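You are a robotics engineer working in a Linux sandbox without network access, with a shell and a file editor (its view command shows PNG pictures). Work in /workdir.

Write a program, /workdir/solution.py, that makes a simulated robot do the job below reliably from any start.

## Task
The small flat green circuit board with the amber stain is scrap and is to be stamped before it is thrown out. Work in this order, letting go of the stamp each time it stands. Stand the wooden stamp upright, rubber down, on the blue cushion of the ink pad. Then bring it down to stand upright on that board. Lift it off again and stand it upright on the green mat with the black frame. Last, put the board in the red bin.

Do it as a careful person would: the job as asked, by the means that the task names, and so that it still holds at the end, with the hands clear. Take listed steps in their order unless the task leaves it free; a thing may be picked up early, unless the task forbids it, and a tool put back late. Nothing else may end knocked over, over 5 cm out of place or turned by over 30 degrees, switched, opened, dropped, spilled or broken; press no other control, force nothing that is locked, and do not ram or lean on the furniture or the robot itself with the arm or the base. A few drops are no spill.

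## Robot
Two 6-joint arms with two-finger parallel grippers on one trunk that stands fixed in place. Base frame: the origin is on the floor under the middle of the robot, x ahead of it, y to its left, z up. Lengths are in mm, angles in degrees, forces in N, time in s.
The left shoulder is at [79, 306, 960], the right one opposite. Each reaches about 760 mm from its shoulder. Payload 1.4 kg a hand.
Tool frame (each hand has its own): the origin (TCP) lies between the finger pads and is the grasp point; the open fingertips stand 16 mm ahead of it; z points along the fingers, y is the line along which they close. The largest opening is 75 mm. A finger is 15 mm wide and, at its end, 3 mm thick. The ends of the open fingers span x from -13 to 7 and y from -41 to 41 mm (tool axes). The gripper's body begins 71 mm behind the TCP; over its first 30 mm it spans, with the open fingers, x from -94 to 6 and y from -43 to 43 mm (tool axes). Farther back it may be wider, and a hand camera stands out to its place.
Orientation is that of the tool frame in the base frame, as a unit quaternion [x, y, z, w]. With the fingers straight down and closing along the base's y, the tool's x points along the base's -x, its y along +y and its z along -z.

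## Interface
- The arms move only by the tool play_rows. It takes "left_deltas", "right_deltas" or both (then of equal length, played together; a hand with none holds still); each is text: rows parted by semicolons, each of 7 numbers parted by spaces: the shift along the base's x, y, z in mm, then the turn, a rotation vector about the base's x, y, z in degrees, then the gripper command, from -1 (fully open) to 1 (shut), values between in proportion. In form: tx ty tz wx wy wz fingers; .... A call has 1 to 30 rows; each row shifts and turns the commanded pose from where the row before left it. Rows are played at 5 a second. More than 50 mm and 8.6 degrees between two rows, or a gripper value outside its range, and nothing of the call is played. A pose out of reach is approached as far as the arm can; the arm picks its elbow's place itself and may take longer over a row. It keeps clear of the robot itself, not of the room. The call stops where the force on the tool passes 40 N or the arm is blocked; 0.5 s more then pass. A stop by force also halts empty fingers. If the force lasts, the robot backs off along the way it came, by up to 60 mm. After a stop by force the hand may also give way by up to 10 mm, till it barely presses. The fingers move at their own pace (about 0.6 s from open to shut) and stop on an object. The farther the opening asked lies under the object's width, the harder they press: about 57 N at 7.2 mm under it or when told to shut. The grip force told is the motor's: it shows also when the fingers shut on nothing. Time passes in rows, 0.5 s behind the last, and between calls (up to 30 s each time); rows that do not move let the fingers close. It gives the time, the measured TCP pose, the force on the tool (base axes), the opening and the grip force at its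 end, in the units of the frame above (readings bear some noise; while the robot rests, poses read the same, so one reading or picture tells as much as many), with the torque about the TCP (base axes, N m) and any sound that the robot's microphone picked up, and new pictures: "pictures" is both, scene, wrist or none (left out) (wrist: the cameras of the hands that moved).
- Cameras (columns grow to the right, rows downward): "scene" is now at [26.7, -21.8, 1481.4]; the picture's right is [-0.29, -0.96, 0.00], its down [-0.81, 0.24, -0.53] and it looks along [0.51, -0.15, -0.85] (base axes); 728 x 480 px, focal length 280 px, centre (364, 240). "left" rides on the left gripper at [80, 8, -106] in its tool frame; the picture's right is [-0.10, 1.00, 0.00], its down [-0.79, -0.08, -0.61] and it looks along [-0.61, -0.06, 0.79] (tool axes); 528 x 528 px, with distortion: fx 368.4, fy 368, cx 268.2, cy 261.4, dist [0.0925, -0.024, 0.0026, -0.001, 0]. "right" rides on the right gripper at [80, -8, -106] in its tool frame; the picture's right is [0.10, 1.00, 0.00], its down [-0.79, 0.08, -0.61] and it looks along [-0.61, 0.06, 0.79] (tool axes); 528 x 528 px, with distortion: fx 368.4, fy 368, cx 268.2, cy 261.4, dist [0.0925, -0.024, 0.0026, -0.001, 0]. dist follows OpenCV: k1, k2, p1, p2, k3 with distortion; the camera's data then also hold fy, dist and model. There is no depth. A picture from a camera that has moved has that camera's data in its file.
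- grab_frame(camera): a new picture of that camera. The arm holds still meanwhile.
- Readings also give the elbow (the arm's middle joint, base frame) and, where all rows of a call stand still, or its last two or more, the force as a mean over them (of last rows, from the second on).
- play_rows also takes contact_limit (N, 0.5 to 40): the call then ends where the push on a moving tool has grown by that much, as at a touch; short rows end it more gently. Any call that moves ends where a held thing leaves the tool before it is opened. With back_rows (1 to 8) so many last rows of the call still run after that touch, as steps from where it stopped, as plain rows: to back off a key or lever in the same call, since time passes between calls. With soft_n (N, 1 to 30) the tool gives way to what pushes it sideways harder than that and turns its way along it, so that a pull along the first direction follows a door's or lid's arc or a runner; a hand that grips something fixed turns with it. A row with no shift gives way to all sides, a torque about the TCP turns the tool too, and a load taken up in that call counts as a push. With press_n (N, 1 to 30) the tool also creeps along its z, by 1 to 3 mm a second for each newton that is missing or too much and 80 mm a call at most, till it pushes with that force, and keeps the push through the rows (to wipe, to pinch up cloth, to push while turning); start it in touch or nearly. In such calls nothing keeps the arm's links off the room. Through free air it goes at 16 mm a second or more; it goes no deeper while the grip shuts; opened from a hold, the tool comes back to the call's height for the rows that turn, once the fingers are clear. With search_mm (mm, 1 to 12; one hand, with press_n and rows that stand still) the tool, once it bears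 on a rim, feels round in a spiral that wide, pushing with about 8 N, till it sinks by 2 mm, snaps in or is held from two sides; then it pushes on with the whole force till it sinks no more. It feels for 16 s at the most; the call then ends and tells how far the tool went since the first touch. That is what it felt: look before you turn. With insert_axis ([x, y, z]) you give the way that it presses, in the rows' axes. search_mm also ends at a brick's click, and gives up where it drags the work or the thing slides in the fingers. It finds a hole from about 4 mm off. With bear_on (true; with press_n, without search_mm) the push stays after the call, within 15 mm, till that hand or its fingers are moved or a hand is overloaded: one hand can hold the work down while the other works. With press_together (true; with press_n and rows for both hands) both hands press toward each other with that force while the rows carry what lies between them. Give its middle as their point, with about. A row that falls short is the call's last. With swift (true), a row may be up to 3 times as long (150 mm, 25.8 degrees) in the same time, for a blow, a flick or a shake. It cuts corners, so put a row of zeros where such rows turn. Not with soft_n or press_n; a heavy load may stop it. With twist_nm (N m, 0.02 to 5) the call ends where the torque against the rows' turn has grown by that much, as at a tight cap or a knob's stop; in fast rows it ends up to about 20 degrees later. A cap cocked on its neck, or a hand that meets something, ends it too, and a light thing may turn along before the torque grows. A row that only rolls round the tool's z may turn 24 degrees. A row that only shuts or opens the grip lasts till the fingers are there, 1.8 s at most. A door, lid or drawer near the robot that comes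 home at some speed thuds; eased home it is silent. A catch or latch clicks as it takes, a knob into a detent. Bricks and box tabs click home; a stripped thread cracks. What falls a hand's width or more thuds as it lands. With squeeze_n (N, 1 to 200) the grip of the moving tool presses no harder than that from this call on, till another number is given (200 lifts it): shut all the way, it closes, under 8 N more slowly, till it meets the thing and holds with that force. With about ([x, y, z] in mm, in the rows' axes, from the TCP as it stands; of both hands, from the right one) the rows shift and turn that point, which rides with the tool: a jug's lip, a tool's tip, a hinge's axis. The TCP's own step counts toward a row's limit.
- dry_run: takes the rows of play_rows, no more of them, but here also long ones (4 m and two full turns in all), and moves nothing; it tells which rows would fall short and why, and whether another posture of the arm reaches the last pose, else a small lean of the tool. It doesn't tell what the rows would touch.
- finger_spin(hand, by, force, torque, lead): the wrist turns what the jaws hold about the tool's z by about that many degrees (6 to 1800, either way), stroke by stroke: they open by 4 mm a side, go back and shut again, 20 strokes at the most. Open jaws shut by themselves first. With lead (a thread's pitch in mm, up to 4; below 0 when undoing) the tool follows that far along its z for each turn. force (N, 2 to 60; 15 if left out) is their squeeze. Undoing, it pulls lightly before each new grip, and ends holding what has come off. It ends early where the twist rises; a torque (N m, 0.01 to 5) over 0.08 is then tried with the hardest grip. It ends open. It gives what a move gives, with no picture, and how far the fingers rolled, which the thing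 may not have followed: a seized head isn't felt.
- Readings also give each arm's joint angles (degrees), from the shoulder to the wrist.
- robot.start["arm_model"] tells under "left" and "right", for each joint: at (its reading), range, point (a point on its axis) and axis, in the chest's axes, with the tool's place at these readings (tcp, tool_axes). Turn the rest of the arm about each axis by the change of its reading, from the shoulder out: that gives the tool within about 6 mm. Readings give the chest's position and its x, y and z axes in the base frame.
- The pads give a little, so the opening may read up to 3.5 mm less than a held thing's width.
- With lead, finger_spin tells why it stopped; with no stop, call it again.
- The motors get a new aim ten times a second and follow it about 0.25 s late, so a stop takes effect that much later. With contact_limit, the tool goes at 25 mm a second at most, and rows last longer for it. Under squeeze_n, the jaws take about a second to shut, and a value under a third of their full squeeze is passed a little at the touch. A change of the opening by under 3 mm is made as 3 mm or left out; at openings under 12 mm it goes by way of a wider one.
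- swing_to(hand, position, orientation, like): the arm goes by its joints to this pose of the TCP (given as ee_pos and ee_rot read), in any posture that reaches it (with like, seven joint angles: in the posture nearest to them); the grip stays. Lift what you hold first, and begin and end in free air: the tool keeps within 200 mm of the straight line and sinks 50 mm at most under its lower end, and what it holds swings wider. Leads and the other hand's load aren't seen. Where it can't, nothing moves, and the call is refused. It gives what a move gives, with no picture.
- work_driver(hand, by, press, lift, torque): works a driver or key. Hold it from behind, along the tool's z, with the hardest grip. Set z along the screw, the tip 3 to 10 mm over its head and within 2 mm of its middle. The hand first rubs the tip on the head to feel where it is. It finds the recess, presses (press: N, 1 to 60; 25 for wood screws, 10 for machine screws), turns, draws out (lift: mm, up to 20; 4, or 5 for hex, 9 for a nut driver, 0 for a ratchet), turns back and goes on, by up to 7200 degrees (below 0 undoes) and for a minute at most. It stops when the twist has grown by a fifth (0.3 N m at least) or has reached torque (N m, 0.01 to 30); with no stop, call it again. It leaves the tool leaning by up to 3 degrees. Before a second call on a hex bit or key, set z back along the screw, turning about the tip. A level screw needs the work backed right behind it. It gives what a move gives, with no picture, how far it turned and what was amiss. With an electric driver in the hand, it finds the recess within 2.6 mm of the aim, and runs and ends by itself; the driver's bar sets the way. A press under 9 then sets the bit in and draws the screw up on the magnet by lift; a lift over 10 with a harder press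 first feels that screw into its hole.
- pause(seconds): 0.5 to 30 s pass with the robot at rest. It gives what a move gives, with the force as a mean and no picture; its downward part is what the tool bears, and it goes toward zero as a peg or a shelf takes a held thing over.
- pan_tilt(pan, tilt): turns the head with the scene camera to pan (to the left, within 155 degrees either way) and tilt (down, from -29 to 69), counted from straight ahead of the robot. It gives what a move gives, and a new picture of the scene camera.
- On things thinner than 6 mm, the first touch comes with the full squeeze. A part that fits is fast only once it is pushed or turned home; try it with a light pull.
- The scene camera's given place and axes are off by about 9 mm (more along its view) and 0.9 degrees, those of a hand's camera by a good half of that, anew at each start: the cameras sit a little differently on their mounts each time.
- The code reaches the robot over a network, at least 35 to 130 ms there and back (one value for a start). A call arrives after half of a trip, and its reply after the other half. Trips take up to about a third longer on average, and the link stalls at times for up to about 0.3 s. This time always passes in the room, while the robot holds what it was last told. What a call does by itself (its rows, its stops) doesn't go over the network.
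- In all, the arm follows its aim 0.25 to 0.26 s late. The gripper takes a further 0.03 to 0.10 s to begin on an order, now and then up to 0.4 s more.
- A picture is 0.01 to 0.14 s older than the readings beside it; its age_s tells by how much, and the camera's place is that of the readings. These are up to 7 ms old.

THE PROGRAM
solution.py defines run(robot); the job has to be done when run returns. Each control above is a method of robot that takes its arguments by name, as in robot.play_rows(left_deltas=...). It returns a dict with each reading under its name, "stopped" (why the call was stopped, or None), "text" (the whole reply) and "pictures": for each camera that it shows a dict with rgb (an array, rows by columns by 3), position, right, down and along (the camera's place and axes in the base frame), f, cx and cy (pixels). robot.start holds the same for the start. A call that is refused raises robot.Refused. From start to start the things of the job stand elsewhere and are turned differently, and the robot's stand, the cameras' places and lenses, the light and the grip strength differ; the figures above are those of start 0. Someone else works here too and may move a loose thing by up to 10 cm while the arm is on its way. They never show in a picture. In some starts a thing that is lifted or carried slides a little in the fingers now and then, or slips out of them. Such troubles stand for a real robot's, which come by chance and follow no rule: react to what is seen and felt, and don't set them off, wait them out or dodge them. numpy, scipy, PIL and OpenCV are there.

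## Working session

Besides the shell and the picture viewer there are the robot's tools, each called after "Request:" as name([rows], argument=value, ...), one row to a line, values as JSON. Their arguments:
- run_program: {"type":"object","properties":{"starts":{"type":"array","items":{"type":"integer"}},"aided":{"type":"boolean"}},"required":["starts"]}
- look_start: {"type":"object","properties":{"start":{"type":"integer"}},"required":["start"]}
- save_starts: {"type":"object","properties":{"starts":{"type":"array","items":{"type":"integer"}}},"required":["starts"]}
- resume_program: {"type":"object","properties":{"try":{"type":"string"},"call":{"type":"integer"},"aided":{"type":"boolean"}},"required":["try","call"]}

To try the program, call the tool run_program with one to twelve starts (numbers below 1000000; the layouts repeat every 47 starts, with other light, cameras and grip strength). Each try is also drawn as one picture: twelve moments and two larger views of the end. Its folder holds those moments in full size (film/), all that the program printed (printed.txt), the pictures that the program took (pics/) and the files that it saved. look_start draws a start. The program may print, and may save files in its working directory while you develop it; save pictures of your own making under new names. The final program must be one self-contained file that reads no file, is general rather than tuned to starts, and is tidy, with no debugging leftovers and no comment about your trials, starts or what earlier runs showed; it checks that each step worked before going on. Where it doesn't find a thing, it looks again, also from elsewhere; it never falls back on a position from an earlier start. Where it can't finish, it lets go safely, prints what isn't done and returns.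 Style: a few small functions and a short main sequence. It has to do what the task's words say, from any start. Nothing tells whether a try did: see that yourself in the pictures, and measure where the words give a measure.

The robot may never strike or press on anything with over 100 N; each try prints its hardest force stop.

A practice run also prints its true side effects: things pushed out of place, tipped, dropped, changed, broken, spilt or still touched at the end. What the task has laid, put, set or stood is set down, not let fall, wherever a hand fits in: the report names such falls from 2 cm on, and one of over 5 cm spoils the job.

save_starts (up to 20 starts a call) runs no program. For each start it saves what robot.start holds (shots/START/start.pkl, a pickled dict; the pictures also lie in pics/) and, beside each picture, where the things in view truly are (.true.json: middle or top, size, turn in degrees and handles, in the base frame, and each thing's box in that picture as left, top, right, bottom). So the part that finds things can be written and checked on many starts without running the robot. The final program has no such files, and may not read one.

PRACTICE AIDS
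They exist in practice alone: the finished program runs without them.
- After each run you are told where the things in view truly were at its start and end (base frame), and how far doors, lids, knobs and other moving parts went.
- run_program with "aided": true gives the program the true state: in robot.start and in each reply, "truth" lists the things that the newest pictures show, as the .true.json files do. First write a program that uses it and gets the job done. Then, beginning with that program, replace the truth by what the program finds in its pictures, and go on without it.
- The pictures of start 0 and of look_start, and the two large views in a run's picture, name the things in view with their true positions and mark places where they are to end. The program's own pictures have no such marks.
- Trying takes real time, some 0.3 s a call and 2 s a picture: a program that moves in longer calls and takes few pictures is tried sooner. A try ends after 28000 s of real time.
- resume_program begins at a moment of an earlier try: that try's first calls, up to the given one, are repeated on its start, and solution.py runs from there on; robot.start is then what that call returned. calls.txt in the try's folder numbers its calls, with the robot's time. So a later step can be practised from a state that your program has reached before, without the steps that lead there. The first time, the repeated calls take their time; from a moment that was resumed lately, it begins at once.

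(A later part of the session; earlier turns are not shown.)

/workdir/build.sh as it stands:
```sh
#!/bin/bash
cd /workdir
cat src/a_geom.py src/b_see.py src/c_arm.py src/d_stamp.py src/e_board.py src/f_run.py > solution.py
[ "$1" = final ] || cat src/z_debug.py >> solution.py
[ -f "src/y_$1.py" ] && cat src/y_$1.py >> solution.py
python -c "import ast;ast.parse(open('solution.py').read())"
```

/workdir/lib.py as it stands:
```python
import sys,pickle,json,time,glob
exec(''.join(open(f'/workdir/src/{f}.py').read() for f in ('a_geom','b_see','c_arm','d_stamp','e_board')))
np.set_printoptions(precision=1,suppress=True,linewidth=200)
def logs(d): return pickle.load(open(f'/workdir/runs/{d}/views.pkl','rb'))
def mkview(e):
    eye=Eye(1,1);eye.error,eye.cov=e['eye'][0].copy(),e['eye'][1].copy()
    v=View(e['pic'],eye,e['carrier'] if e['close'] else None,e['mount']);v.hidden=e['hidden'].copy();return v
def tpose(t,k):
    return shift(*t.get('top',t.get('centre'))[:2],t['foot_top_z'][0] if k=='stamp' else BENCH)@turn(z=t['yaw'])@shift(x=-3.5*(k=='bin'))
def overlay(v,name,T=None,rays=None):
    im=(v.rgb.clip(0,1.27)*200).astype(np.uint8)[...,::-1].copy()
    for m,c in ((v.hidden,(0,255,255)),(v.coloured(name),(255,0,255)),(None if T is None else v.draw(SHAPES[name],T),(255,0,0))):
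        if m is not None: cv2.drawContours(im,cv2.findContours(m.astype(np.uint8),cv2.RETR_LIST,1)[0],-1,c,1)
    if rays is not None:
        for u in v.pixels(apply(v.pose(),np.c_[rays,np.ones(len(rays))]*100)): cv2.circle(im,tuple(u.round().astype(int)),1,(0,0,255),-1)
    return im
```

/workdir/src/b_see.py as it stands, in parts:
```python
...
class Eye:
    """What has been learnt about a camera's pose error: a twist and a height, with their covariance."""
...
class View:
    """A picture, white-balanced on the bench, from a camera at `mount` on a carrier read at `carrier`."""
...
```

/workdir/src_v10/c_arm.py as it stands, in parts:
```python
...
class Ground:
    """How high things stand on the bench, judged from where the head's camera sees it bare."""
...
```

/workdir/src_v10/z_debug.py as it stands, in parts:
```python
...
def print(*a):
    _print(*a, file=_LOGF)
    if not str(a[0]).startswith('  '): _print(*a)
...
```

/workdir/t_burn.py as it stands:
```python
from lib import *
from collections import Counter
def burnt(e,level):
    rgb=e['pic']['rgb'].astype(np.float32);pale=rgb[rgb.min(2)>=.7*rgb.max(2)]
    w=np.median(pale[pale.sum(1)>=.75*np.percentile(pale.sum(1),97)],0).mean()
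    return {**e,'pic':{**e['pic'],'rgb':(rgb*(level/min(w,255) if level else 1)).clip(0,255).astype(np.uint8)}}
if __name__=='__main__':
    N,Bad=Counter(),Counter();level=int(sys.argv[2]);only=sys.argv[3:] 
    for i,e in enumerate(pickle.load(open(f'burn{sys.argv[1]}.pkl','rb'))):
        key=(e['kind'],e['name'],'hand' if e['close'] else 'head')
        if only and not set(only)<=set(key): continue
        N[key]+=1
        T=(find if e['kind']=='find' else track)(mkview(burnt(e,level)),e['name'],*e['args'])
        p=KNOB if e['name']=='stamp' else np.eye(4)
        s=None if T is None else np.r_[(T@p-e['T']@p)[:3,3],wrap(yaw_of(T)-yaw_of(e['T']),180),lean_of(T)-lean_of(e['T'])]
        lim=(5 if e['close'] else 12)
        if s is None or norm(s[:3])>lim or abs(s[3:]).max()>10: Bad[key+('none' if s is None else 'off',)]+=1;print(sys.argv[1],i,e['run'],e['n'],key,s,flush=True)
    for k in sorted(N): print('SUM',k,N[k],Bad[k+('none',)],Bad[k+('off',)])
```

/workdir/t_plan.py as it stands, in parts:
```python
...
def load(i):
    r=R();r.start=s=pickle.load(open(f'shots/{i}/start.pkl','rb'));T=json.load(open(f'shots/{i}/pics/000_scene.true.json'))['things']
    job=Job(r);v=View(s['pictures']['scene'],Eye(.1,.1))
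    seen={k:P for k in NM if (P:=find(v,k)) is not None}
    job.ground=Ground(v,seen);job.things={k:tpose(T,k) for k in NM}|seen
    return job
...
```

```bash
cd /workdir && export OMP_NUM_THREADS=1 OPENBLAS_NUM_THREADS=1 && cat > t_bare.py <<'E'
from t_burn import *
def pic(p):
    j=json.load(open(p+'.json'));j['rgb']=cv2.imread(p+'.png')[...,::-1].copy();return j
def old(P):
    v=View(P,Eye(.1,.1));rgb=cv2.GaussianBlur(P['rgb'].astype(np.float32),(0,0),.7);pale=rgb[rgb.min(2)>=.7*rgb.max(2)]
    v.rgb=rgb/np.median(pale[pale.sum(1)>=.75*np.percentile(pale.sum(1),97)],0);v.hsv=cv2.cvtColor(v.rgb,cv2.COLOR_RGB2HSV);return v
def stat(v):
    try: g=Ground(v,{})
    except Trouble: return (np.nan,np.nan)
    return g.edge,(g.heights[70:130,80:280]==0).mean()
worst=[]
for d in sorted(glob.glob('runs/049*')+glob.glob('runs/05*')):
    P=pic(sorted(glob.glob(d+'/pics/*_scene.png'))[1][:-4]);b=stat(old(P));row=[]
    for level in (0,250,260,275,300,340):
        Q=burnt({'pic':P},level)['pic'];v=View(Q,Eye(.1,.1));n,o=stat(v),stat(old(Q))
        row.append(f"{'D' if v.dazzled else '-'} {n[0]-b[0]:4.1f} {n[1]-b[1]:5.2f}|{o[0]-b[0]:4.1f} {o[1]-b[1]:5.2f}")
    print(d[-4:],f'{b[1]:.2f}','   '.join(row))
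E
python t_bare.py
```

```text
2000 0.57 -  0.0  0.00| 0.0  0.00   D  0.0  0.00| 0.0  0.00   D  0.0  0.01| 0.0  0.00   D  0.0  0.03| 0.0  0.02   D -3.0  0.05| 0.0  0.04   D -3.0  0.08|-3.0  0.07
2001 0.57 -  0.0  0.00| 0.0  0.00   D  0.0  0.00| 0.0  0.00   D  0.0  0.00| 0.0  0.00   D  0.0  0.01| 0.0  0.02   D  0.0  0.03| 0.0  0.04   D  0.0  0.06| 0.0  0.07
2002 0.53 -  0.0  0.00| 0.0  0.00   D  0.0  0.00| 0.0  0.00   D  0.0  0.00| 0.0  0.00   D  0.0  0.01| 0.0  0.01   D  0.0  0.06| 0.0  0.06   D  0.0  0.09| 0.0  0.09
2003 0.54 -  0.0  0.00| 0.0  0.00   D  0.0 -0.00| 0.0  0.00   D  0.0 -0.00| 0.0  0.00   D  0.0  0.00| 0.0  0.02   D  0.0  0.04| 0.0  0.04   D  0.0  0.06| 0.0  0.06
2004 0.60 -  0.0  0.00| 0.0  0.00   D  0.0  0.00| 0.0  0.00   D  0.0  0.00| 0.0  0.00   D -1.1  0.00| 0.0  0.00   D -1.1  0.02|-1.1  0.02   D -1.1  0.07|-1.1  0.07
2005 0.52 -  0.0  0.00| 0.0  0.00   D  0.0  0.00| 0.0  0.01   D  0.0  0.01| 0.0  0.01   D  0.0  0.02| 0.0  0.02   D  0.0  0.05| 0.0  0.04   D -0.8  0.06|-1.5  0.06
2006 0.65 -  0.0  0.00| 0.0  0.00   D  0.0  0.00| 0.0  0.00   D  0.0  0.00| 0.0  0.00   D  0.0  0.00| 0.0  0.01   D -0.9  0.02|-1.5  0.02   D -1.5  0.05|-1.5  0.05
2007 0.58 -  0.0  0.00| 0.0  0.00   D  0.0  0.00| 0.0  0.00   D  0.0  0.01| 0.0  0.01   D -1.2  0.01| 0.0  0.01   D -1.2  0.02|-1.2  0.02   D -1.2  0.05|-1.2  0.04
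2008 0.51 -  0.0  0.00| 0.0  0.00   D  0.0  0.00| 0.0  0.00   D  0.0  0.01| 0.0  0.01   D  0.0  0.03| 0.0  0.02   D -1.5  0.05| 0.0  0.05   D -1.5  0.05|-1.5  0.05
2009 0.52 -  0.0  0.00| 0.0  0.00   D  0.0  0.00| 0.0  0.00   D  0.0  0.00| 0.0  0.00   D  0.0  0.01| 0.0  0.02   D  0.0  0.03| 0.0  0.03   D  0.0  0.04|-1.5  0.04
2010 0.57 -  0.0  0.00| 0.0  0.00   -  0.0  0.01| 0.0  0.01   D  0.0  0.01|-1.5  0.01   D -1.5  0.01|-1.5  0.01   D -1.5  0.02|-1.5  0.03   D -1.5  0.07|-1.5  0.06
2011 0.49 -  0.0  0.00| 0.0  0.00   D  0.0  0.00| 0.0  0.00   D  0.0  0.00| 0.0 -0.00   D  0.0  0.00| 0.0 -0.00   D  0.0  0.01| 0.0  0.00   D  0.0  0.03| 0.0  0.03
2012 0.61 -  0.0  0.00| 0.0  0.00   D  0.0  0.00| 0.0  0.00   D  0.0  0.01| 0.0  0.00   D  0.0  0.01| 0.0  0.01   D  0.0  0.03| 0.0  0.03   D  0.0  0.05|-1.5  0.05
2013 0.63 -  0.0  0.00| 0.0  0.00   D  0.0  0.00| 0.0  0.00   D  0.0  0.00| 0.0  0.00   D  0.0  0.01| 0.0  0.01   D  0.0  0.02| 0.0  0.02   D -1.5  0.07|-1.5  0.07
2014 0.65 -  0.0  0.00| 0.0  0.00   D  0.0  0.00| 0.0  0.00   D  0.0  0.00| 0.0  0.00   D  0.0  0.01| 0.0  0.01   D  0.0  0.02| 0.0  0.01   D  0.0  0.06| 0.0  0.05
2015 0.52 -  0.0  0.00| 0.0  0.00   D  0.0  0.00| 0.0  0.00   D  0.0  0.00| 0.0  0.00   D  0.0  0.01| 0.0  0.01   D  0.0  0.03| 0.0  0.02   D -1.5  0.06|-1.5  0.07
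2016 0.63 -  0.0  0.00| 0.0  0.00   D  0.0  0.00| 0.0  0.00   D  0.0  0.00| 0.0  0.01   D  0.0  0.02| 0.0  0.02   D  0.0  0.02| 0.0  0.02   D  0.0  0.03| 0.0  0.03
2017 0.52 -  0.0  0.00| 0.0  0.00   D  0.0  0.00| 0.0  0.00   D  0.0  0.01| 0.0  0.01   D  0.0  0.02| 0.0  0.01   D  0.0  0.04| 0.0  0.05   D  0.0  0.06|-3.0  0.06
2018 0.66 -  0.0  0.00| 0.0  0.00   D -0.3  0.00| 0.0  0.01   D -0.3  0.01|-0.3  0.01   D -0.3  0.01|-0.3  0.01   D -0.3  0.02|-0.3  0.02   D -0.3  0.05|-0.3  0.05
2019 0.74 -  0.0  0.00| 0.0  0.00   D  0.0  0.00| 0.0  0.01   D  0.0  0.01| 0.0  0.01   D  0.0  0.01| 0.0 -0.01   D  0.0  0.01| 0.0 -0.01   D  0.0  0.02|-1.5  0.02
2020 0.70 -  0.0  0.00| 0.0  0.00   D  0.0  0.00| 0.0  0.00   D  0.0  0.01| 0.0  0.01   D  0.0  0.02| 0.0  0.02   D -1.5  0.05|-1.5  0.05   D -1.5  0.07|-1.5  0.07
2021 0.52 -  0.0  0.00| 0.0  0.00   -  0.0  0.00| 0.0  0.00   D  0.0  0.01| 0.0  0.01   D  0.0  0.02| 0.0  0.03   D  0.0  0.04| 0.0  0.05   D  0.0  0.06| 0.0  0.07
2022 0.56 -  0.0  0.00| 0.0  0.00   -  0.0  0.01| 0.0  0.01   D  0.0  0.01| 0.0  0.01   D  0.0  0.03| 0.0  0.03   D  0.0  0.05| 0.0  0.05   D -1.5  0.06|-1.5  0.06
2023 0.66 -  0.0  0.00| 0.0  0.00   D  0.0  0.01| 0.0  0.01   D  0.0  0.01| 0.0  0.02   D  0.0  0.03| 0.0  0.04   D  0.0  0.05| 0.0  0.05   D  0.0  0.06| 0.0  0.07
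2024 0.48 -  0.0  0.00| 0.0  0.00   D  0.0  0.00| 0.0  0.00   D  0.0  0.00| 0.0  0.00   D  0.0  0.01| 0.0  0.03   D  0.0  0.05| 0.0  0.06   D  0.0  0.08| 0.0  0.08
2025 0.56 -  0.0  0.00| 0.0  0.00   D  0.0 -0.00| 0.0  0.00   D  0.0  0.00| 0.0  0.00   D  0.0  0.01| 0.0  0.01   D -1.5  0.04|-1.5  0.03   D -1.5  0.06|-1.5  0.06
2026 0.48 -  0.0  0.00| 0.0  0.00   -  0.0  0.00| 0.0  0.00   D  0.0 -0.00| 0.0  0.00   D  0.0  0.00| 0.0  0.00   D  0.0  0.02|-2.1  0.02   D -3.0  0.04|-3.0  0.04
2027 0.55 -  0.0  0.00| 0.0  0.00   D  0.0  0.00| 0.0  0.00   D  0.0  0.01| 0.0  0.01   D  0.0  0.02| 0.0  0.02   D  0.0  0.04| 0.0  0.04   D  0.0  0.06| 0.0  0.06
2028 0.62 -  0.0  0.00| 0.0  0.00   D -1.1  0.00|-1.1  0.00   D -1.1  0.00|-1.1  0.00   D -1.1  0.00|-1.1  0.00   D -1.1  0.01|-1.1  0.01   D -1.1  0.04|-1.1  0.03
2029 0.51 -  0.0  0.00| 0.0  0.00   D  0.0 -0.00| 0.0  0.00   D  0.0  0.00| 0.0  0.01   D  0.0  0.01| 0.0  0.01   D  0.0  0.02| 0.0  0.02   D -1.4  0.05|-1.5  0.04
2030 0.64 -  0.0  0.00| 0.0  0.00   D  0.0  0.01| 0.0  0.01   D  0.0  0.01| 0.0  0.02   D  0.0  0.02| 0.0  0.03   D  0.0  0.05| 0.0  0.05   D  0.0  0.06| 0.0  0.05
2031 0.61 -  0.0  0.00| 0.0  0.00   D  0.0  0.00| 0.0  0.00   D  0.0  0.01| 0.0  0.01   D  0.0  0.01| 0.0  0.02   D  0.0  0.03| 0.0  0.03   D -1.5  0.07|-1.5  0.07
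2032 0.65 -  0.0  0.00| 0.0  0.00   D  0.0  0.00| 0.0  0.00   D  0.0  0.00| 0.0  0.00   D  0.0  0.01| 0.0  0.01   D  0.0  0.03| 0.0  0.03   D  0.0  0.05| 0.0  0.04
2033 0.62 -  0.0  0.00| 0.0  0.00   D  0.0  0.00| 0.0  0.00   D  0.0  0.00| 0.0  0.00   D  0.0  0.01| 0.0  0.01   D  0.0  0.02| 0.0  0.02   D -1.5  0.05|-1.5  0.05
2034 0.58 -  0.0  0.00| 0.0  0.00   D  0.0  0.00| 0.0  0.00   D  0.0  0.00| 0.0  0.00   D  0.0  0.01| 0.0  0.01   D  0.0  0.05| 0.0  0.05   D -1.5  0.09|-1.5  0.09
2035 0.62 -  0.0  0.00| 0.0  0.00   D  0.0  0.00| 0.0  0.00   D  0.0  0.00| 0.0  0.00   D  0.0  0.02| 0.0  0.01   D  0.0  0.02| 0.0  0.02   D -1.5  0.04| 0.0  0.03
2036 0.57 -  0.0  0.00| 0.0  0.00   D  0.0  0.01| 0.0  0.01   D  0.0  0.01| 0.0  0.01   D  0.0  0.02| 0.0  0.01   D  0.0  0.03| 0.0  0.03   D  0.0  0.06|-1.5  0.07
2037 0.59 -  0.0  0.00| 0.0  0.00   D  0.0  0.00| 0.0  0.00   D  0.0  0.01| 0.0  0.00   D  0.0  0.02| 0.0  0.01   D  0.0  0.03| 0.0  0.03   D  0.0  0.04| 0.0  0.03
2038 0.55 -  0.0  0.00| 0.0  0.00   D  0.0  0.00| 0.0  0.00   D -1.3  0.00|-0.1  0.00   D -1.6  0.01|-1.6  0.01   D -1.6  0.06|-1.6  0.05   D -1.6  0.07|-3.0  0.07
2039 0.58 -  0.0  0.00| 0.0  0.00   D  0.0  0.00| 0.0  0.00   D  0.0  0.00| 0.0  0.00   D  0.0  0.00|-1.5 -0.00   D -2.2  0.01|-2.2  0.00   D -3.0  0.01|-3.0  0.01
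2040 0.50 -  0.0  0.00| 0.0  0.00   D  0.0  0.00| 0.0  0.00   D  0.0  0.01| 0.0  0.01   D  0.0  0.01| 0.0  0.01   D -1.5  0.04|-1.5  0.02   D -1.5  0.04|-1.5  0.04
2041 0.58 -  0.0  0.00| 0.0  0.00   D  0.0  0.00| 0.0  0.01   D  0.0  0.01| 1.5  0.01   D  0.0  0.01| 0.0  0.02   D  0.0  0.06| 0.0  0.06   D -1.5  0.10|-1.5  0.09
2042 0.54 -  0.0  0.00| 0.0  0.00   D  0.0  0.00| 0.0  0.00   D  0.0  0.00| 0.0  0.00   D  0.0  0.01| 0.0  0.01   D  0.0  0.04| 0.0  0.04   D  0.0  0.05|-1.5  0.05
2043 0.58 -  0.0  0.00| 0.0  0.00   D  0.0  0.00| 0.0  0.01   D -1.1  0.01|-1.1  0.02   D -1.1  0.03|-1.1  0.04   D -1.1  0.06|-1.5  0.06   D -2.6  0.09|-2.6  0.09
2044 0.54 -  0.0  0.00| 0.0  0.00   D  0.0  0.00| 0.0  0.00   D  0.0  0.00| 0.0  0.00   D  0.0  0.00| 0.0  0.00   D  0.0  0.01| 0.0  0.01   D -1.5  0.04|-0.4  0.04
2045 0.57 -  0.0  0.00| 0.0  0.00   D  0.0 -0.00| 0.0  0.00   D  0.0  0.00| 0.0  0.00   D  0.0  0.02| 0.0  0.02   D -1.5  0.03|-1.5  0.04   D -1.5  0.05|-1.5  0.05
2046 0.58 -  0.0  0.00| 0.0  0.00   D  0.0  0.00| 0.0  0.00   D  0.0  0.00| 0.0  0.00   D  0.0  0.00| 0.0  0.00   D  0.0  0.01| 0.0  0.02   D -1.5  0.05|-1.5  0.06
2047 0.62 D  0.0  0.00| 0.0  0.00   D  0.0  0.00| 0.0 -0.00   D  0.0  0.00| 0.0  0.00   D  0.0  0.01| 0.0  0.01   D  0.0  0.02| 0.0  0.02   D -1.5  0.09|-1.5  0.09
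```

```bash
cd /workdir && ./build.sh final && diff src_v10/solution_final.py.txt solution.py; python -m pyflakes solution.py 2>/dev/null; awk 'length>120' solution.py; grep -n "open(\|imread\|pickle\|truth" solution.py
```

```text
147a148
> BURNT = 245  # a channel above this is overexposed
175,177c176,177
<         pale = rgb[rgb.min(2) >= 0.7 * rgb.max(2)]
<         self.rgb = rgb / np.median(pale[pale.sum(1) >= 0.75 * np.percentile(pale.sum(1), 97)], 0).clip(1)
<         self.hsv, self.burnt = cv2.cvtColor(self.rgb, cv2.COLOR_RGB2HSV), rgb[..., 0] > 245
---
>         self.rgb, self.dazzled = balanced(rgb)
>         self.hsv, self.burnt = cv2.cvtColor(self.rgb, cv2.COLOR_RGB2HSV), rgb[..., 0] > BURNT
212a213
>         opened = cv2.morphologyEx(mask, cv2.MORPH_OPEN, np.ones((3, 3)))
214,215c215,234
<             return cv2.medianBlur(mask, 3) > 0
<         return cv2.morphologyEx(mask, cv2.MORPH_OPEN, np.ones((3, 3))) > 0
---
>             return cv2.medianBlur(mask | self.burnt_wood(opened) if self.dazzled else mask, 3) > 0
>         return opened > 0
> 
>     def burnt_wood(self, wood):
>         """Badly overexposed wood is as yellow as the stain, but its patches are pale and lie wholly near the rest."""
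>         h, s, _ = cv2.split(self.hsv)
>         yellow = self.burnt & (h > 12) & (h < 100) & (s > 0.14) & (wood == 0)
>         labels, gap = cv2.connectedComponents(np.uint8(yellow))[1], cv2.distanceTransform(1 - wood, cv2.DIST_L2, 3)
>         return yellow & ~np.isin(labels, labels[(gap > (55 if self.close else 11)) | (s > 0.55)])
> 
> 
> def balanced(rgb):
>     """The picture with the bench's colour as white, and whether it is so overexposed that the greys tell that."""
>     pale = rgb[rgb.min(2) >= 0.7 * rgb.max(2)]
>     white = np.median(pale[pale.sum(1) >= 0.75 * np.percentile(pale.sum(1), 97)], 0).clip(1)
>     greys = pale[(pale.min(1) > 30) & (pale.max(1) < BURNT - 15)]
>     if np.median(white) <= BURNT or len(greys) < 1000:
>         return rgb / white, False
>     tint = np.median(greys / greys[:, 1:2], 0) * np.float32((1, 1, 0.96))
>     return np.where(rgb.min(2, keepdims=True) > BURNT - 10, rgb, rgb / tint * tint.mean()) / white.mean(), True
```

Request:
run_program(starts=[2047,130])

```text
start 2047: the program ran to its end; ended at 320 s after 216 calls; force stops 0; side effects: none; picture: runs/054_start2047/film.png
truly, at the start (base frame, mm): rubber stamp middle [431.0, 359.0, 924.0], turned -18.0 degrees; ink pad top [460.0, 132.0, 899.0], turned -88.0 degrees; freshly soldered board middle [470.0, -194.0, 887.0], turned -4.0 degrees; cleaning jig middle [690.0, -100.0, 889.0], turned -90.0 degrees; red reject bin top [469.0, -402.0, 888.0], turned 164.0 degrees; red reject bin middle [468.0, -402.0, 907.0], turned 164.0 degrees; ink pad middle [496.0, 133.0, 893.0], turned -88.0 degrees; route card middle [620.0, 350.0, 886.0], turned -90.0 degrees; hexagon socket middle [655.0, -431.0, 916.0], turned to 0.0 degrees (shut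 0.0, open 360.0); driver spindle middle [655.0, -455.0, 916.0], slid to -0.0 (shut 0.0, open 8.0); grey screw dish middle [660.0, -330.0, 892.0], turned -90.0 degrees; antistatic brush middle [615.0, 130.0, 902.0], turned -80.0 degrees; amber standoff driver middle [673.0, -570.0, 913.0], turned -180.0 degrees
truly, at the end (base frame, mm): rubber stamp middle [683.0, -108.0, 927.0], turned 178.0 degrees; ink pad top [460.0, 132.0, 899.0], turned -88.0 degrees; freshly soldered board middle [476.0, -409.0, 924.0], turned -16.0 degrees; cleaning jig middle [690.0, -100.0, 889.0], turned -90.0 degrees; red reject bin middle [475.0, -414.0, 907.0], turned 162.0 degrees
truly, parts that move: hexagon socket turns from 0 (shut) to 360 (open) degrees: 0 at the start, 0 to 0 on the way, 0 at the end; driver spindle slides from 0 (shut) to 8 (open) mm: -0 at the start, -0 to -0 on the way, -0 at the end; conveyor main switch turns from -45 (shut) to 45 (open) degrees: 45 at the start, 45 to 45 on the way, 45 at the end; bowl feeder switch turns from -12 (shut) to 12 (open) degrees: -12 at the start, -12 to -12 on the way, -12 at the end; red stop button slides from 0 (shut) to 4 (open) mm: -0 at the start, -0 to -0 on the way, -0 at the end; blue return button slides from 0 (shut) to 4 (open) mm: -0 at the start, -0 to -0 on the way, -0 at the end; green send button slides from 0 (shut) to 4 (open) mm: -0 at the start, -0 to -0 on the way, -0 at the end; feed rate dial turns from -45 (shut) to 45 (open) degrees: -45 at the start, -45 to -45 on the way, -45 at the end
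Done.

start 130: the program ran to its end; ended at 339 s after 221 calls; force stops 0; side effects: none; picture: runs/054_start130/film.png
truly, at the start (base frame, mm): rubber stamp middle [541.0, 259.0, 924.0], turned 154.0 degrees; ink pad top [428.0, 98.0, 899.0], turned 5.0 degrees; freshly soldered board middle [505.0, -88.0, 887.0], turned 75.0 degrees; cleaning jig middle [690.0, -100.0, 889.0], turned -90.0 degrees; red reject bin top [513.0, -362.0, 888.0], turned 106.0 degrees; red reject bin middle [513.0, -361.0, 907.0], turned 106.0 degrees; ink pad middle [425.0, 134.0, 893.0], turned 5.0 degrees; route card middle [620.0, 350.0, 886.0], turned -90.0 degrees; hexagon socket middle [655.0, -431.0, 916.0], turned to 0.0 degrees (shut 0.0, open 360.0); grey screw dish middle [660.0, -330.0, 892.0], turned -90.0 degrees; driver spindle middle [655.0, -455.0, 916.0], slid to -0.0 (shut 0.0, open 8.0); amber standoff driver middle [673.0, -570.0, 913.0], turned -180.0 degrees; antistatic brush middle [640.0, 104.0, 902.0], turned -80.0 degrees
truly, at the end (base frame, mm): rubber stamp middle [700.0, -95.0, 927.0], turned -82.0 degrees; ink pad top [429.0, 98.0, 899.0], turned 6.0 degrees; freshly soldered board middle [523.0, -359.0, 924.0], turned 104.0 degrees; cleaning jig middle [690.0, -100.0, 889.0], turned -90.0 degrees; red reject bin middle [528.0, -359.0, 907.0], turned 104.0 degrees
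truly, parts that move: hexagon socket turns from 0 (shut) to 360 (open) degrees: 0 at the start, 0 to 0 on the way, 0 at the end; driver spindle slides from 0 (shut) to 8 (open) mm: -0 at the start, -0 to -0 on the way, -0 at the end; conveyor main switch turns from -45 (shut) to 45 (open) degrees: 45 at the start, 45 to 45 on the way, 45 at the end; green send button slides from 0 (shut) to 4 (open) mm: -0 at the start, -0 to -0 on the way, -0 at the end; red stop button slides from 0 (shut) to 4 (open) mm: -0 at the start, -0 to -0 on the way, -0 at the end; blue return button slides from 0 (shut) to 4 (open) mm: -0 at the start, -0 to -0 on the way, -0 at the end; feed rate dial turns from -45 (shut) to 45 (open) degrees: -45 at the start, -45 to -45 on the way, -45 at the end; bowl feeder switch turns from -12 (shut) to 12 (open) degrees: -12 at the start, -12 to -12 on the way, -12 at the end
Done.
```

Request:
run_program(starts=[2048,2049,2050,2051,2052,2053,2054,2055,2056,2057])

```text
start 2048: the program ran to its end; ended at 339 s after 223 calls; force stops 0; side effects: none; picture: runs/055_start2048/film.png
truly, at the start (base frame, mm): rubber stamp middle [361.0, 204.0, 924.0], turned -126.0 degrees; ink pad top [522.0, 118.0, 899.0], turned -13.0 degrees; freshly soldered board middle [487.0, -137.0, 887.0], turned 180.0 degrees; cleaning jig middle [690.0, -100.0, 889.0], turned -90.0 degrees; red reject bin top [505.0, -292.0, 888.0], turned -90.0 degrees; red reject bin middle [505.0, -294.0, 907.0], turned -90.0 degrees; route card middle [620.0, 350.0, 886.0], turned -90.0 degrees; ink pad middle [530.0, 153.0, 893.0], turned -13.0 degrees; hexagon socket middle [655.0, -431.0, 916.0], turned to 0.0 degrees (shut 0.0, open 360.0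); grey screw dish middle [660.0, -330.0, 892.0], turned -90.0 degrees; driver spindle middle [655.0, -455.0, 916.0], slid to -0.0 (shut 0.0, open 8.0); antistatic brush middle [640.0, 174.0, 902.0], turned -80.0 degrees; amber standoff driver middle [673.0, -570.0, 913.0], turned -180.0 degrees
truly, at the end (base frame, mm): rubber stamp middle [704.0, -100.0, 927.0], turned 177.0 degrees; ink pad top [522.0, 118.0, 899.0], turned -13.0 degrees; freshly soldered board middle [509.0, -292.0, 925.0], turned -93.0 degrees; cleaning jig middle [690.0, -100.0, 889.0], turned -90.0 degrees; red reject bin middle [513.0, -290.0, 907.0], turned -92.0 degrees
truly, parts that move: hexagon socket turns from 0 (shut) to 360 (open) degrees: 0 at the start, 0 to 0 on the way, 0 at the end; driver spindle slides from 0 (shut) to 8 (open) mm: -0 at the start, -0 to -0 on the way, -0 at the end; feed rate dial turns from -45 (shut) to 45 (open) degrees: -45 at the start, -45 to -45 on the way, -45 at the end; bowl feeder switch turns from -12 (shut) to 12 (open) degrees: -12 at the start, -12 to -12 on the way, -12 at the end; conveyor main switch turns from -45 (shut) to 45 (open) degrees: 45 at the start, 45 to 45 on the way, 45 at the end; green send button slides from 0 (shut) to 4 (open) mm: -0 at the start, -0 to -0 on the way, -0 at the end; red stop button slides from 0 (shut) to 4 (open) mm: -0 at the start, -0 to -0 on the way, -0 at the end; blue return button slides from 0 (shut) to 4 (open) mm: -0 at the start, -0 to -0 on the way, -0 at the end
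Done.

start 2049: the program ran to its end; ended at 327 s after 213 calls; force stops 0; side effects: none; picture: runs/055_start2049/film.png
truly, at the start (base frame, mm): rubber stamp middle [370.0, 182.0, 924.0], turned 116.0 degrees; ink pad top [563.0, 56.0, 899.0], turned 85.0 degrees; freshly soldered board middle [526.0, -179.0, 887.0], turned -69.0 degrees; cleaning jig middle [690.0, -200.0, 889.0], turned -90.0 degrees; red reject bin top [408.0, -471.0, 888.0], turned -179.0 degrees; red reject bin middle [407.0, -471.0, 907.0], turned -179.0 degrees; route card middle [620.0, 250.0, 886.0], turned -90.0 degrees; ink pad middle [527.0, 59.0, 893.0], turned 85.0 degrees; steel screw middle [636.0, -445.0, 891.0], turned -41.0 degrees; steel screw middle [637.0, -409.0, 891.0], turned -53.0 degrees; hexagon socket middle [655.0, -531.0, 916.0], turned to 0.0 degrees (shut 0.0, open 360.0); driver spindle middle [655.0, -555.0, 916.0], slid to -0.0 (shut 0.0, open 8.0); steel screw middle [658.0, -409.0, 891.0], turned -29.0 degrees; grey screw dish middle [660.0, -430.0, 892.0], turned -90.0 degrees
truly, at the end (base frame, mm): rubber stamp middle [697.0, -196.0, 927.0], turned 89.0 degrees; ink pad top [563.0, 56.0, 899.0], turned 85.0 degrees; freshly soldered board middle [417.0, -468.0, 924.0], turned 180.0 degrees; cleaning jig middle [690.0, -200.0, 889.0], turned -90.0 degrees; red reject bin middle [417.0, -474.0, 907.0], turned 178.0 degrees
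truly, parts that move: hexagon socket turns from 0 (shut) to 360 (open) degrees: 0 at the start, 0 to 0 on the way, 0 at the end; driver spindle slides from 0 (shut) to 8 (open) mm: -0 at the start, -0 to -0 on the way, -0 at the end; conveyor main switch turns from -45 (shut) to 45 (open) degrees: 45 at the start, 45 to 45 on the way, 45 at the end; green send button slides from 0 (shut) to 4 (open) mm: -0 at the start, -0 to -0 on the way, -0 at the end; red stop button slides from 0 (shut) to 4 (open) mm: -0 at the start, -0 to -0 on the way, -0 at the end; blue return button slides from 0 (shut) to 4 (open) mm: -0 at the start, -0 to -0 on the way, -0 at the end; bowl feeder switch turns from -12 (shut) to 12 (open) degrees: -12 at the start, -12 to -12 on the way, -12 at the end; feed rate dial turns from -45 (shut) to 45 (open) degrees: -44.9 at the start, -44.9 to -44.9 on the way, -44.9 at the end
Done.

start 2050: the program ran to its end; ended at 346 s after 221 calls; force stops 0; side effects: none; picture: runs/055_start2050/film.png
truly, at the start (base frame, mm): rubber stamp middle [540.0, 328.0, 924.0], turned -112.0 degrees; ink pad top [528.0, 62.0, 899.0], turned 57.0 degrees; freshly soldered board middle [456.0, -83.0, 887.0], turned 168.0 degrees; cleaning jig middle [690.0, -150.0, 889.0], turned -90.0 degrees; red reject bin top [488.0, -437.0, 888.0], turned -88.0 degrees; red reject bin middle [488.0, -438.0, 907.0], turned -88.0 degrees; route card middle [620.0, 300.0, 886.0], turned -90.0 degrees; grey screw dish middle [660.0, -380.0, 892.0], turned -90.0 degrees; hexagon socket middle [655.0, -481.0, 916.0], turned to 0.0 degrees (shut 0.0, open 360.0); ink pad middle [498.0, 82.0, 893.0], turned 57.0 degrees; driver spindle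 middle [655.0, -505.0, 916.0], slid to -0.0 (shut 0.0, open 8.0); antistatic brush middle [640.0, 118.0, 902.0], turned -80.0 degrees; amber standoff driver middle [673.0, -620.0, 913.0], turned -180.0 degrees
truly, at the end (base frame, mm): rubber stamp middle [694.0, -144.0, 927.0], turned 101.0 degrees; ink pad top [528.0, 62.0, 899.0], turned 57.0 degrees; freshly soldered board middle [490.0, -425.0, 924.0], turned 93.0 degrees; cleaning jig middle [690.0, -150.0, 889.0], turned -90.0 degrees; red reject bin middle [492.0, -439.0, 907.0], turned -87.0 degrees
truly, parts that move: hexagon socket turns from 0 (shut) to 360 (open) degrees: 0 at the start, 0 to 0 on the way, 0 at the end; driver spindle slides from 0 (shut) to 8 (open) mm: -0 at the start, -0 to -0 on the way, -0 at the end; feed rate dial turns from -45 (shut) to 45 (open) degrees: -45 at the start, -45 to -45 on the way, -45 at the end; bowl feeder switch turns from -12 (shut) to 12 (open) degrees: -12 at the start, -12 to -12 on the way, -12 at the end; blue return button slides from 0 (shut) to 4 (open) mm: -0 at the start, -0 to -0 on the way, -0 at the end; conveyor main switch turns from -45 (shut) to 45 (open) degrees: 45 at the start, 45 to 45 on the way, 45 at the end; red stop button slides from 0 (shut) to 4 (open) mm: -0 at the start, -0 to -0 on the way, -0 at the end; green send button slides from 0 (shut) to 4 (open) mm: -0 at the start, -0 to -0 on the way, -0 at the end
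Done.

start 2051: the program ran to its end; ended at 331 s after 215 calls; force stops 0; side effects: none; picture: runs/055_start2051/film.png
truly, at the start (base frame, mm): rubber stamp middle [496.0, 276.0, 924.0], turned 104.0 degrees; ink pad top [392.0, 148.0, 899.0], turned -172.0 degrees; freshly soldered board middle [486.0, -52.0, 887.0], turned -169.0 degrees; cleaning jig middle [690.0, -50.0, 889.0], turned -90.0 degrees; red reject bin top [475.0, -211.0, 888.0], turned -90.0 degrees; red reject bin middle [475.0, -213.0, 907.0], turned -90.0 degrees; ink pad middle [397.0, 112.0, 893.0], turned -172.0 degrees; route card middle [620.0, 400.0, 886.0], turned -90.0 degrees; antistatic brush middle [585.0, 180.0, 902.0], turned -80.0 degrees; hexagon socket middle [655.0, -381.0, 916.0], turned to 0.0 degrees (shut 0.0, open 360.0); driver spindle middle [655.0, -405.0, 916.0], slid to -0.0 (shut 0.0, open 8.0); grey screw dish middle [660.0, -280.0, 892.0], turned -90.0 degrees; amber standoff driver middle [673.0, -520.0, 913.0], turned -180.0 degrees
truly, at the end (base frame, mm): rubber stamp middle [696.0, -77.0, 927.0], turned -7.0 degrees; ink pad top [392.0, 148.0, 899.0], turned -172.0 degrees; freshly soldered board middle [481.0, -209.0, 924.0], turned -92.0 degrees; cleaning jig middle [690.0, -50.0, 889.0], turned -90.0 degrees; red reject bin top [484.0, -205.0, 888.0], turned -92.0 degrees
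truly, parts that move: hexagon socket turns from 0 (shut) to 360 (open) degrees: 0 at the start, 0 to 0 on the way, 0 at the end; driver spindle slides from 0 (shut) to 8 (open) mm: -0 at the start, -0 to -0 on the way, -0 at the end; conveyor main switch turns from -45 (shut) to 45 (open) degrees: 45 at the start, 45 to 45 on the way, 45 at the end; bowl feeder switch turns from -12 (shut) to 12 (open) degrees: -12 at the start, -12 to -12 on the way, -12 at the end; green send button slides from 0 (shut) to 4 (open) mm: -0 at the start, -0 to -0 on the way, -0 at the end; feed rate dial turns from -45 (shut) to 45 (open) degrees: -45 at the start, -45 to -45 on the way, -45 at the end; red stop button slides from 0 (shut) to 4 (open) mm: -0 at the start, -0 to -0 on the way, -0 at the end; blue return button slides from 0 (shut) to 4 (open) mm: -0 at the start, -0 to -0 on the way, -0 at the end
Done.

start 2052: the program ran to its end; ended at 354 s after 234 calls; force stops 0; side effects: none; picture: runs/055_start2052/film.png
truly, at the start (base frame, mm): rubber stamp middle [410.0, 223.0, 924.0], turned -160.0 degrees; ink pad top [513.0, -9.0, 899.0], turned 138.0 degrees; freshly soldered board middle [464.0, -200.0, 887.0], turned 2.0 degrees; cleaning jig middle [690.0, -200.0, 889.0], turned -90.0 degrees; red reject bin middle [479.0, -503.0, 907.0], turned -122.0 degrees; route card middle [620.0, 250.0, 886.0], turned -90.0 degrees; grey screw dish middle [660.0, -430.0, 892.0], turned -90.0 degrees; hexagon socket middle [655.0, -531.0, 916.0], turned to 0.0 degrees (shut 0.0, open 360.0); driver spindle middle [655.0, -555.0, 916.0], slid to -0.0 (shut 0.0, open 8.0); ink pad middle [489.0, -36.0, 893.0], turned 138.0 degrees
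truly, at the end (base frame, mm): rubber stamp middle [705.0, -195.0, 927.0], turned -178.0 degrees; ink pad top [513.0, -9.0, 899.0], turned 138.0 degrees; freshly soldered board middle [488.0, -506.0, 924.0], turned 55.0 degrees; cleaning jig middle [690.0, -200.0, 889.0], turned -90.0 degrees; red reject bin middle [492.0, -506.0, 907.0], turned -124.0 degrees
truly, parts that move: hexagon socket turns from 0 (shut) to 360 (open) degrees: 0 at the start, 0 to 0 on the way, 0 at the end; driver spindle slides from 0 (shut) to 8 (open) mm: -0 at the start, -0 to -0 on the way, -0 at the end; feed rate dial turns from -45 (shut) to 45 (open) degrees: -45 at the start, -45 to -45 on the way, -45 at the end; bowl feeder switch turns from -12 (shut) to 12 (open) degrees: -12 at the start, -12 to -12 on the way, -12 at the end; red stop button slides from 0 (shut) to 4 (open) mm: -0 at the start, -0 to -0 on the way, -0 at the end; conveyor main switch turns from -45 (shut) to 45 (open) degrees: 45 at the start, 45 to 45 on the way, 45 at the end; blue return button slides from 0 (shut) to 4 (open) mm: -0 at the start, -0 to -0 on the way, -0 at the end; green send button slides from 0 (shut) to 4 (open) mm: -0 at the start, -0 to -0 on the way, -0 at the end
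Done.

start 2053: the program ran to its end; ended at 314 s after 200 calls; force stops 0; side effects: none; picture: runs/055_start2053/film.png
truly, at the start (base frame, mm): rubber stamp middle [504.0, 318.0, 924.0], turned -179.0 degrees; ink pad top [411.0, 219.0, 899.0], turned -167.0 degrees; freshly soldered board middle [388.0, 20.0, 887.0], turned -173.0 degrees; cleaning jig middle [690.0, 0.0, 889.0], turned -90.0 degrees; red reject bin top [396.0, -245.0, 888.0], turned -170.0 degrees; red reject bin middle [395.0, -245.0, 907.0], turned -170.0 degrees; ink pad middle [419.0, 184.0, 893.0], turned -167.0 degrees; antistatic brush middle [580.0, 230.0, 902.0], turned -80.0 degrees; route card middle [620.0, 450.0, 886.0], turned -90.0 degrees; driver spindle middle [655.0, -355.0, 916.0], slid to -0.0 (shut 0.0, open 8.0); hexagon socket middle [655.0, -331.0, 916.0], turned to 0.0 degrees (shut 0.0, open 360.0); amber standoff driver middle [673.0, -470.0, 913.0], turned -180.0 degrees; grey screw dish middle [660.0, -230.0, 892.0], turned -90.0 degrees; flux cleaner pot middle [700.0, 210.0, 918.0], turned -90.0 degrees
truly, at the end (base frame, mm): rubber stamp middle [697.0, 6.0, 927.0], turned 180.0 degrees; ink pad top [411.0, 219.0, 899.0], turned -167.0 degrees; freshly soldered board middle [400.0, -248.0, 924.0], turned -171.0 degrees; cleaning jig middle [690.0, 0.0, 889.0], turned -90.0 degrees; red reject bin middle [402.0, -251.0, 907.0], turned -172.0 degrees; ink pad middle [419.0, 184.0, 893.0], turned -167.0 degrees
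truly, parts that move: driver spindle slides from 0 (shut) to 8 (open) mm: -0 at the start, -0 to -0 on the way, -0 at the end; hexagon socket turns from 0 (shut) to 360 (open) degrees: 0 at the start, 0 to 0 on the way, 0 at the end; conveyor main switch turns from -45 (shut) to 45 (open) degrees: 45 at the start, 45 to 45 on the way, 45 at the end; green send button slides from 0 (shut) to 4 (open) mm: -0 at the start, -0 to -0 on the way, -0 at the end; red stop button slides from 0 (shut) to 4 (open) mm: -0 at the start, -0 to -0 on the way, -0 at the end; feed rate dial turns from -45 (shut) to 45 (open) degrees: -45 at the start, -45 to -45 on the way, -45 at the end; blue return button slides from 0 (shut) to 4 (open) mm: -0 at the start, -0 to -0 on the way, -0 at the end; bowl feeder switch turns from -12 (shut) to 12 (open) degrees: -12 at the start, -12 to -12 on the way, -12 at the end
Done.

start 2054: the program ran to its end; ended at 363 s after 230 calls; force stops 0; side effects: none; picture: runs/055_start2054/film.png
truly, at the start (base frame, mm): rubber stamp middle [349.0, 239.0, 924.0], turned 163.0 degrees; ink pad top [526.0, 192.0, 899.0], turned 74.0 degrees; freshly soldered board middle [477.0, -1.0, 887.0], turned -116.0 degrees; cleaning jig middle [690.0, -100.0, 889.0], turned -90.0 degrees; red reject bin top [419.0, -205.0, 888.0], turned -113.0 degrees; red reject bin middle [418.0, -206.0, 907.0], turned -113.0 degrees; ink pad middle [491.0, 202.0, 893.0], turned 74.0 degrees; route card middle [620.0, 350.0, 886.0], turned -90.0 degrees; hexagon socket middle [655.0, -431.0, 916.0], turned to 0.0 degrees (shut 0.0, open 360.0); grey screw dish middle [660.0, -330.0, 892.0], turned -90.0 degrees; driver spindle middle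 [655.0, -455.0, 916.0], slid to -0.0 (shut 0.0, open 8.0); antistatic brush middle [640.0, 192.0, 902.0], turned -80.0 degrees; amber standoff driver middle [673.0, -570.0, 913.0], turned -180.0 degrees
truly, at the end (base frame, mm): rubber stamp middle [689.0, -107.0, 927.0], turned -93.0 degrees; ink pad top [526.0, 192.0, 899.0], turned 74.0 degrees; freshly soldered board middle [417.0, -205.0, 924.0], turned -113.0 degrees; cleaning jig middle [690.0, -100.0, 889.0], turned -90.0 degrees; red reject bin middle [422.0, -206.0, 907.0], turned -114.0 degrees
truly, parts that move: hexagon socket turns from 0 (shut) to 360 (open) degrees: 0 at the start, 0 to 0 on the way, 0 at the end; driver spindle slides from 0 (shut) to 8 (open) mm: -0 at the start, -0 to -0 on the way, -0 at the end; feed rate dial turns from -45 (shut) to 45 (open) degrees: -45 at the start, -45 to -45 on the way, -45 at the end; bowl feeder switch turns from -12 (shut) to 12 (open) degrees: -12 at the start, -12 to -12 on the way, -12 at the end; conveyor main switch turns from -45 (shut) to 45 (open) degrees: 45 at the start, 45 to 45 on the way, 45 at the end; green send button slides from 0 (shut) to 4 (open) mm: -0 at the start, -0 to -0 on the way, -0 at the end; red stop button slides from 0 (shut) to 4 (open) mm: -0 at the start, -0 to -0 on the way, -0 at the end; blue return button slides from 0 (shut) to 4 (open) mm: -0 at the start, -0 to -0 on the way, -0 at the end
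Done.

start 2055: the program ran to its end; ended at 284 s after 191 calls; force stops 0; side effects: none; picture: runs/055_start2055/film.png
truly, at the start (base frame, mm): rubber stamp middle [513.0, 185.0, 924.0], turned 34.0 degrees; ink pad top [535.0, -37.0, 899.0], turned -21.0 degrees; freshly soldered board middle [477.0, -156.0, 887.0], turned -1.0 degrees; cleaning jig middle [740.0, -250.0, 889.0], turned -90.0 degrees; red reject bin top [486.0, -313.0, 888.0], turned 151.0 degrees; red reject bin middle [485.0, -312.0, 907.0], turned 151.0 degrees; ink pad middle [548.0, -3.0, 893.0], turned -21.0 degrees; route card middle [670.0, 200.0, 886.0], turned -90.0 degrees; grey screw dish middle [710.0, -480.0, 892.0], turned -90.0 degrees
truly, at the end (base frame, mm): rubber stamp middle [746.0, -247.0, 927.0], turned 1.0 degrees; ink pad top [535.0, -37.0, 899.0], turned -21.0 degrees; freshly soldered board middle [490.0, -316.0, 924.0], turned -29.0 degrees; cleaning jig middle [740.0, -250.0, 889.0], turned -90.0 degrees; red reject bin middle [490.0, -320.0, 907.0], turned 151.0 degrees
truly, parts that move: feed rate dial turns from -45 (shut) to 45 (open) degrees: -45 at the start, -45 to -45 on the way, -45 at the end; conveyor main switch turns from -45 (shut) to 45 (open) degrees: 45 at the start, 45 to 45 on the way, 45 at the end; green send button slides from 0 (shut) to 4 (open) mm: -0 at the start, -0 to -0 on the way, -0 at the end; blue return button slides from 0 (shut) to 4 (open) mm: -0 at the start, -0 to -0 on the way, -0 at the end; red stop button slides from 0 (shut) to 4 (open) mm: -0 at the start, -0 to -0 on the way, -0 at the end; bowl feeder switch turns from -12 (shut) to 12 (open) degrees: -12 at the start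, -12 to -12 on the way, -12 at the end; hexagon socket turns from 0 (shut) to 360 (open) degrees: 0 at the start, 0 to 0 on the way, 0 at the end; driver spindle slides from 0 (shut) to 8 (open) mm: -0 at the start, -0 to -0 on the way, -0 at the end
Done.

start 2056: the program ran to its end; ended at 293 s after 190 calls; force stops 0; side effects: none; picture: runs/055_start2056/film.png
truly, at the start (base frame, mm): rubber stamp middle [445.0, 67.0, 924.0], turned 150.0 degrees; ink pad top [500.0, -35.0, 899.0], turned -98.0 degrees; freshly soldered board middle [472.0, -222.0, 887.0], turned 14.0 degrees; cleaning jig middle [740.0, -250.0, 889.0], turned -90.0 degrees; red reject bin middle [549.0, -497.0, 907.0], turned 61.0 degrees; ink pad middle [536.0, -40.0, 893.0], turned -98.0 degrees; route card middle [670.0, 200.0, 886.0], turned -90.0 degrees; grey screw dish middle [710.0, -480.0, 892.0], turned -90.0 degrees
truly, at the end (base frame, mm): rubber stamp middle [739.0, -256.0, 927.0], turned 68.0 degrees; ink pad top [500.0, -35.0, 899.0], turned -98.0 degrees; freshly soldered board middle [552.0, -520.0, 925.0], turned 55.0 degrees; cleaning jig middle [740.0, -250.0, 889.0], turned -90.0 degrees; red reject bin middle [573.0, -499.0, 907.0], turned 63.0 degrees
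truly, parts that move: conveyor main switch turns from -45 (shut) to 45 (open) degrees: 45 at the start, 45 to 45 on the way, 45 at the end; hexagon socket turns from 0 (shut) to 360 (open) degrees: 0 at the start, 0 to 0 on the way, 0 at the end; driver spindle slides from 0 (shut) to 8 (open) mm: -0 at the start, -0 to -0 on the way, -0 at the end; feed rate dial turns from -45 (shut) to 45 (open) degrees: -45 at the start, -45 to -45 on the way, -45 at the end; bowl feeder switch turns from -12 (shut) to 12 (open) degrees: -12 at the start, -12 to -12 on the way, -12 at the end; green send button slides from 0 (shut) to 4 (open) mm: -0 at the start, -0 to -0 on the way, -0 at the end; red stop button slides from 0 (shut) to 4 (open) mm: -0 at the start, -0 to -0 on the way, -0 at the end
Done.

start 2057: the program ran to its end; ended at 367 s after 250 calls; force stops 0; side effects: none; picture: runs/055_start2057/film.png
truly, at the start (base frame, mm): rubber stamp middle [541.0, 259.0, 924.0], turned 154.0 degrees; ink pad top [428.0, 98.0, 899.0], turned 5.0 degrees; freshly soldered board middle [505.0, -88.0, 887.0], turned 75.0 degrees; cleaning jig middle [690.0, -100.0, 889.0], turned -90.0 degrees; red reject bin top [513.0, -362.0, 888.0], turned 106.0 degrees; red reject bin middle [513.0, -361.0, 907.0], turned 106.0 degrees; ink pad middle [425.0, 134.0, 893.0], turned 5.0 degrees; route card middle [620.0, 350.0, 886.0], turned -90.0 degrees; hexagon socket middle [655.0, -431.0, 916.0], turned to 0.0 degrees (shut 0.0, open 360.0); grey screw dish middle [660.0, -330.0, 892.0], turned -90.0 degrees; driver spindle middle [655.0, -455.0, 916.0], slid to -0.0 (shut 0.0, open 8.0); amber standoff driver middle [673.0, -570.0, 913.0], turned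 -180.0 degrees; antistatic brush middle [640.0, 104.0, 902.0], turned -80.0 degrees
truly, at the end (base frame, mm): rubber stamp middle [704.0, -94.0, 927.0], turned -82.0 degrees; ink pad top [429.0, 98.0, 899.0], turned 6.0 degrees; freshly soldered board middle [528.0, -357.0, 924.0], turned 105.0 degrees; cleaning jig middle [690.0, -100.0, 889.0], turned -90.0 degrees; red reject bin middle [532.0, -358.0, 907.0], turned 104.0 degrees
truly, parts that move: hexagon socket turns from 0 (shut) to 360 (open) degrees: 0 at the start, 0 to 0 on the way, 0 at the end; driver spindle slides from 0 (shut) to 8 (open) mm: -0 at the start, -0 to -0 on the way, -0 at the end; conveyor main switch turns from -45 (shut) to 45 (open) degrees: 45 at the start, 45 to 45 on the way, 45 at the end; green send button slides from 0 (shut) to 4 (open) mm: -0 at the start, -0 to -0 on the way, -0 at the end; red stop button slides from 0 (shut) to 4 (open) mm: -0 at the start, -0 to -0 on the way, -0 at the end; blue return button slides from 0 (shut) to 4 (open) mm: -0 at the start, -0 to -0 on the way, -0 at the end; bowl feeder switch turns from -12 (shut) to 12 (open) degrees: -12 at the start, -12 to -12 on the way, -12 at the end; feed rate dial turns from -45 (shut) to 45 (open) degrees: -45 at the start, -45 to -45 on the way, -45 at the end
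Done.
```

```bash
cd /workdir && export OMP_NUM_THREADS=1 OPENBLAS_NUM_THREADS=1 && cat t_check.py && python t_check.py 055
```

```text
"""Montage: for each try, the head's pictures in which the stamp's place has changed, and the last one."""
exec(open('t_slide2.py').read().split("if __name__")[0])
from multiprocessing import Pool
def one(d):
    tiles=[];last=None;seq=[]
    ps=sorted(glob.glob(d+'/pics/*_scene.json'),key=lambda p:int(p.split('/')[-1].split('_')[0]))[1:]
    def crop(P,v,T,label):
        u,w=v.pixels(apply(T,[(0,0,25)]))[0].astype(int);im=np.pad(P['rgb'],((60,60),(60,60),(0,0)))
        c=cv2.resize(im[w+60-36:w+60+36,u+60-48:u+60+48],(200,150),interpolation=cv2.INTER_CUBIC)
        cv2.putText(c,label,(2,12),0,.42,(200,0,200),1);return c
    for p in ps:
        P=pic(p[:-5]);v=View(P,Eye(.1,.1));job=Job.__new__(Job);job.things={}
        s=find(v,'stamp')
        if s is None or (last is not None and distance(s,last)<15): continue
        job.find_all(v);last=s;s=job.things['stamp']
        on=[f"{n} {spare(n,inv(job.things[n])@s):.0f}" for n in SURFACES if n in job.things and spare(n,inv(job.things[n])@s)>-20]
        seq.append((on or ['bench'])[0]+(' TOPPLED' if toppled(s) else ''))
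        if len(seq)>1: tiles.append(crop(P,v,s,d.split('start')[1]+' '+p.split('/')[-1][:3]))
    b=find(v,'bin')
    if b is None: job.things={};job.find_all(v);b=job.things.get('bin')
    if b is None: b=shift(*v.at_height(np.argwhere(v.coloured('bin')[200:]).mean(0)[::-1]+(0,200),BENCH))
    tiles=(tiles+[np.zeros((150,200,3),np.uint8)]*3)[:3] if len(tiles)<=3 else tiles[-3:]
    return d,seq,np.hstack(tiles+[crop(P,v,b,'end')])
if __name__=='__main__':
    out=Pool(2).map(one,sorted(glob.glob(f'runs/{sys.argv[1]}_start*')))
    for d,seq,_ in out: print(d,seq,open(d+'/printed.txt').read().strip().replace('\n',' | '))
    rows=[o[2] for o in out]+[out[0][2]*0]*(len(out)%2)
    cv2.imwrite('/tmp/m.png',np.vstack([np.hstack(rows[k:k+2]) for k in range(0,len(rows),2)])[...,::-1])
runs/055_start2048 ['bench', 'cushion 15', 'board 30', 'mat 11'] Done.
runs/055_start2049 ['bench', 'cushion 5', 'board 21', 'mat 32'] Done.
runs/055_start2050 ['bench', 'cushion 6', 'board 32', 'mat 31'] Done.
runs/055_start2051 ['bench', 'cushion 11', 'board 31', 'mat 14'] Done.
runs/055_start2052 ['bench', 'cushion 12', 'board 33', 'mat 7'] Done.
runs/055_start2053 ['bench', 'cushion 14', 'board 32', 'mat 17'] Done.
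runs/055_start2054 ['bench', 'cushion 7', 'board 32', 'mat 29'] Done.
runs/055_start2055 ['bench', 'cushion 9', 'board 33', 'mat 19'] Done.
runs/055_start2056 ['bench', 'cushion 8', 'board 33', 'mat 23'] Done.
runs/055_start2057 ['bench', 'cushion 8', 'board 30', 'mat 21'] Done.
```

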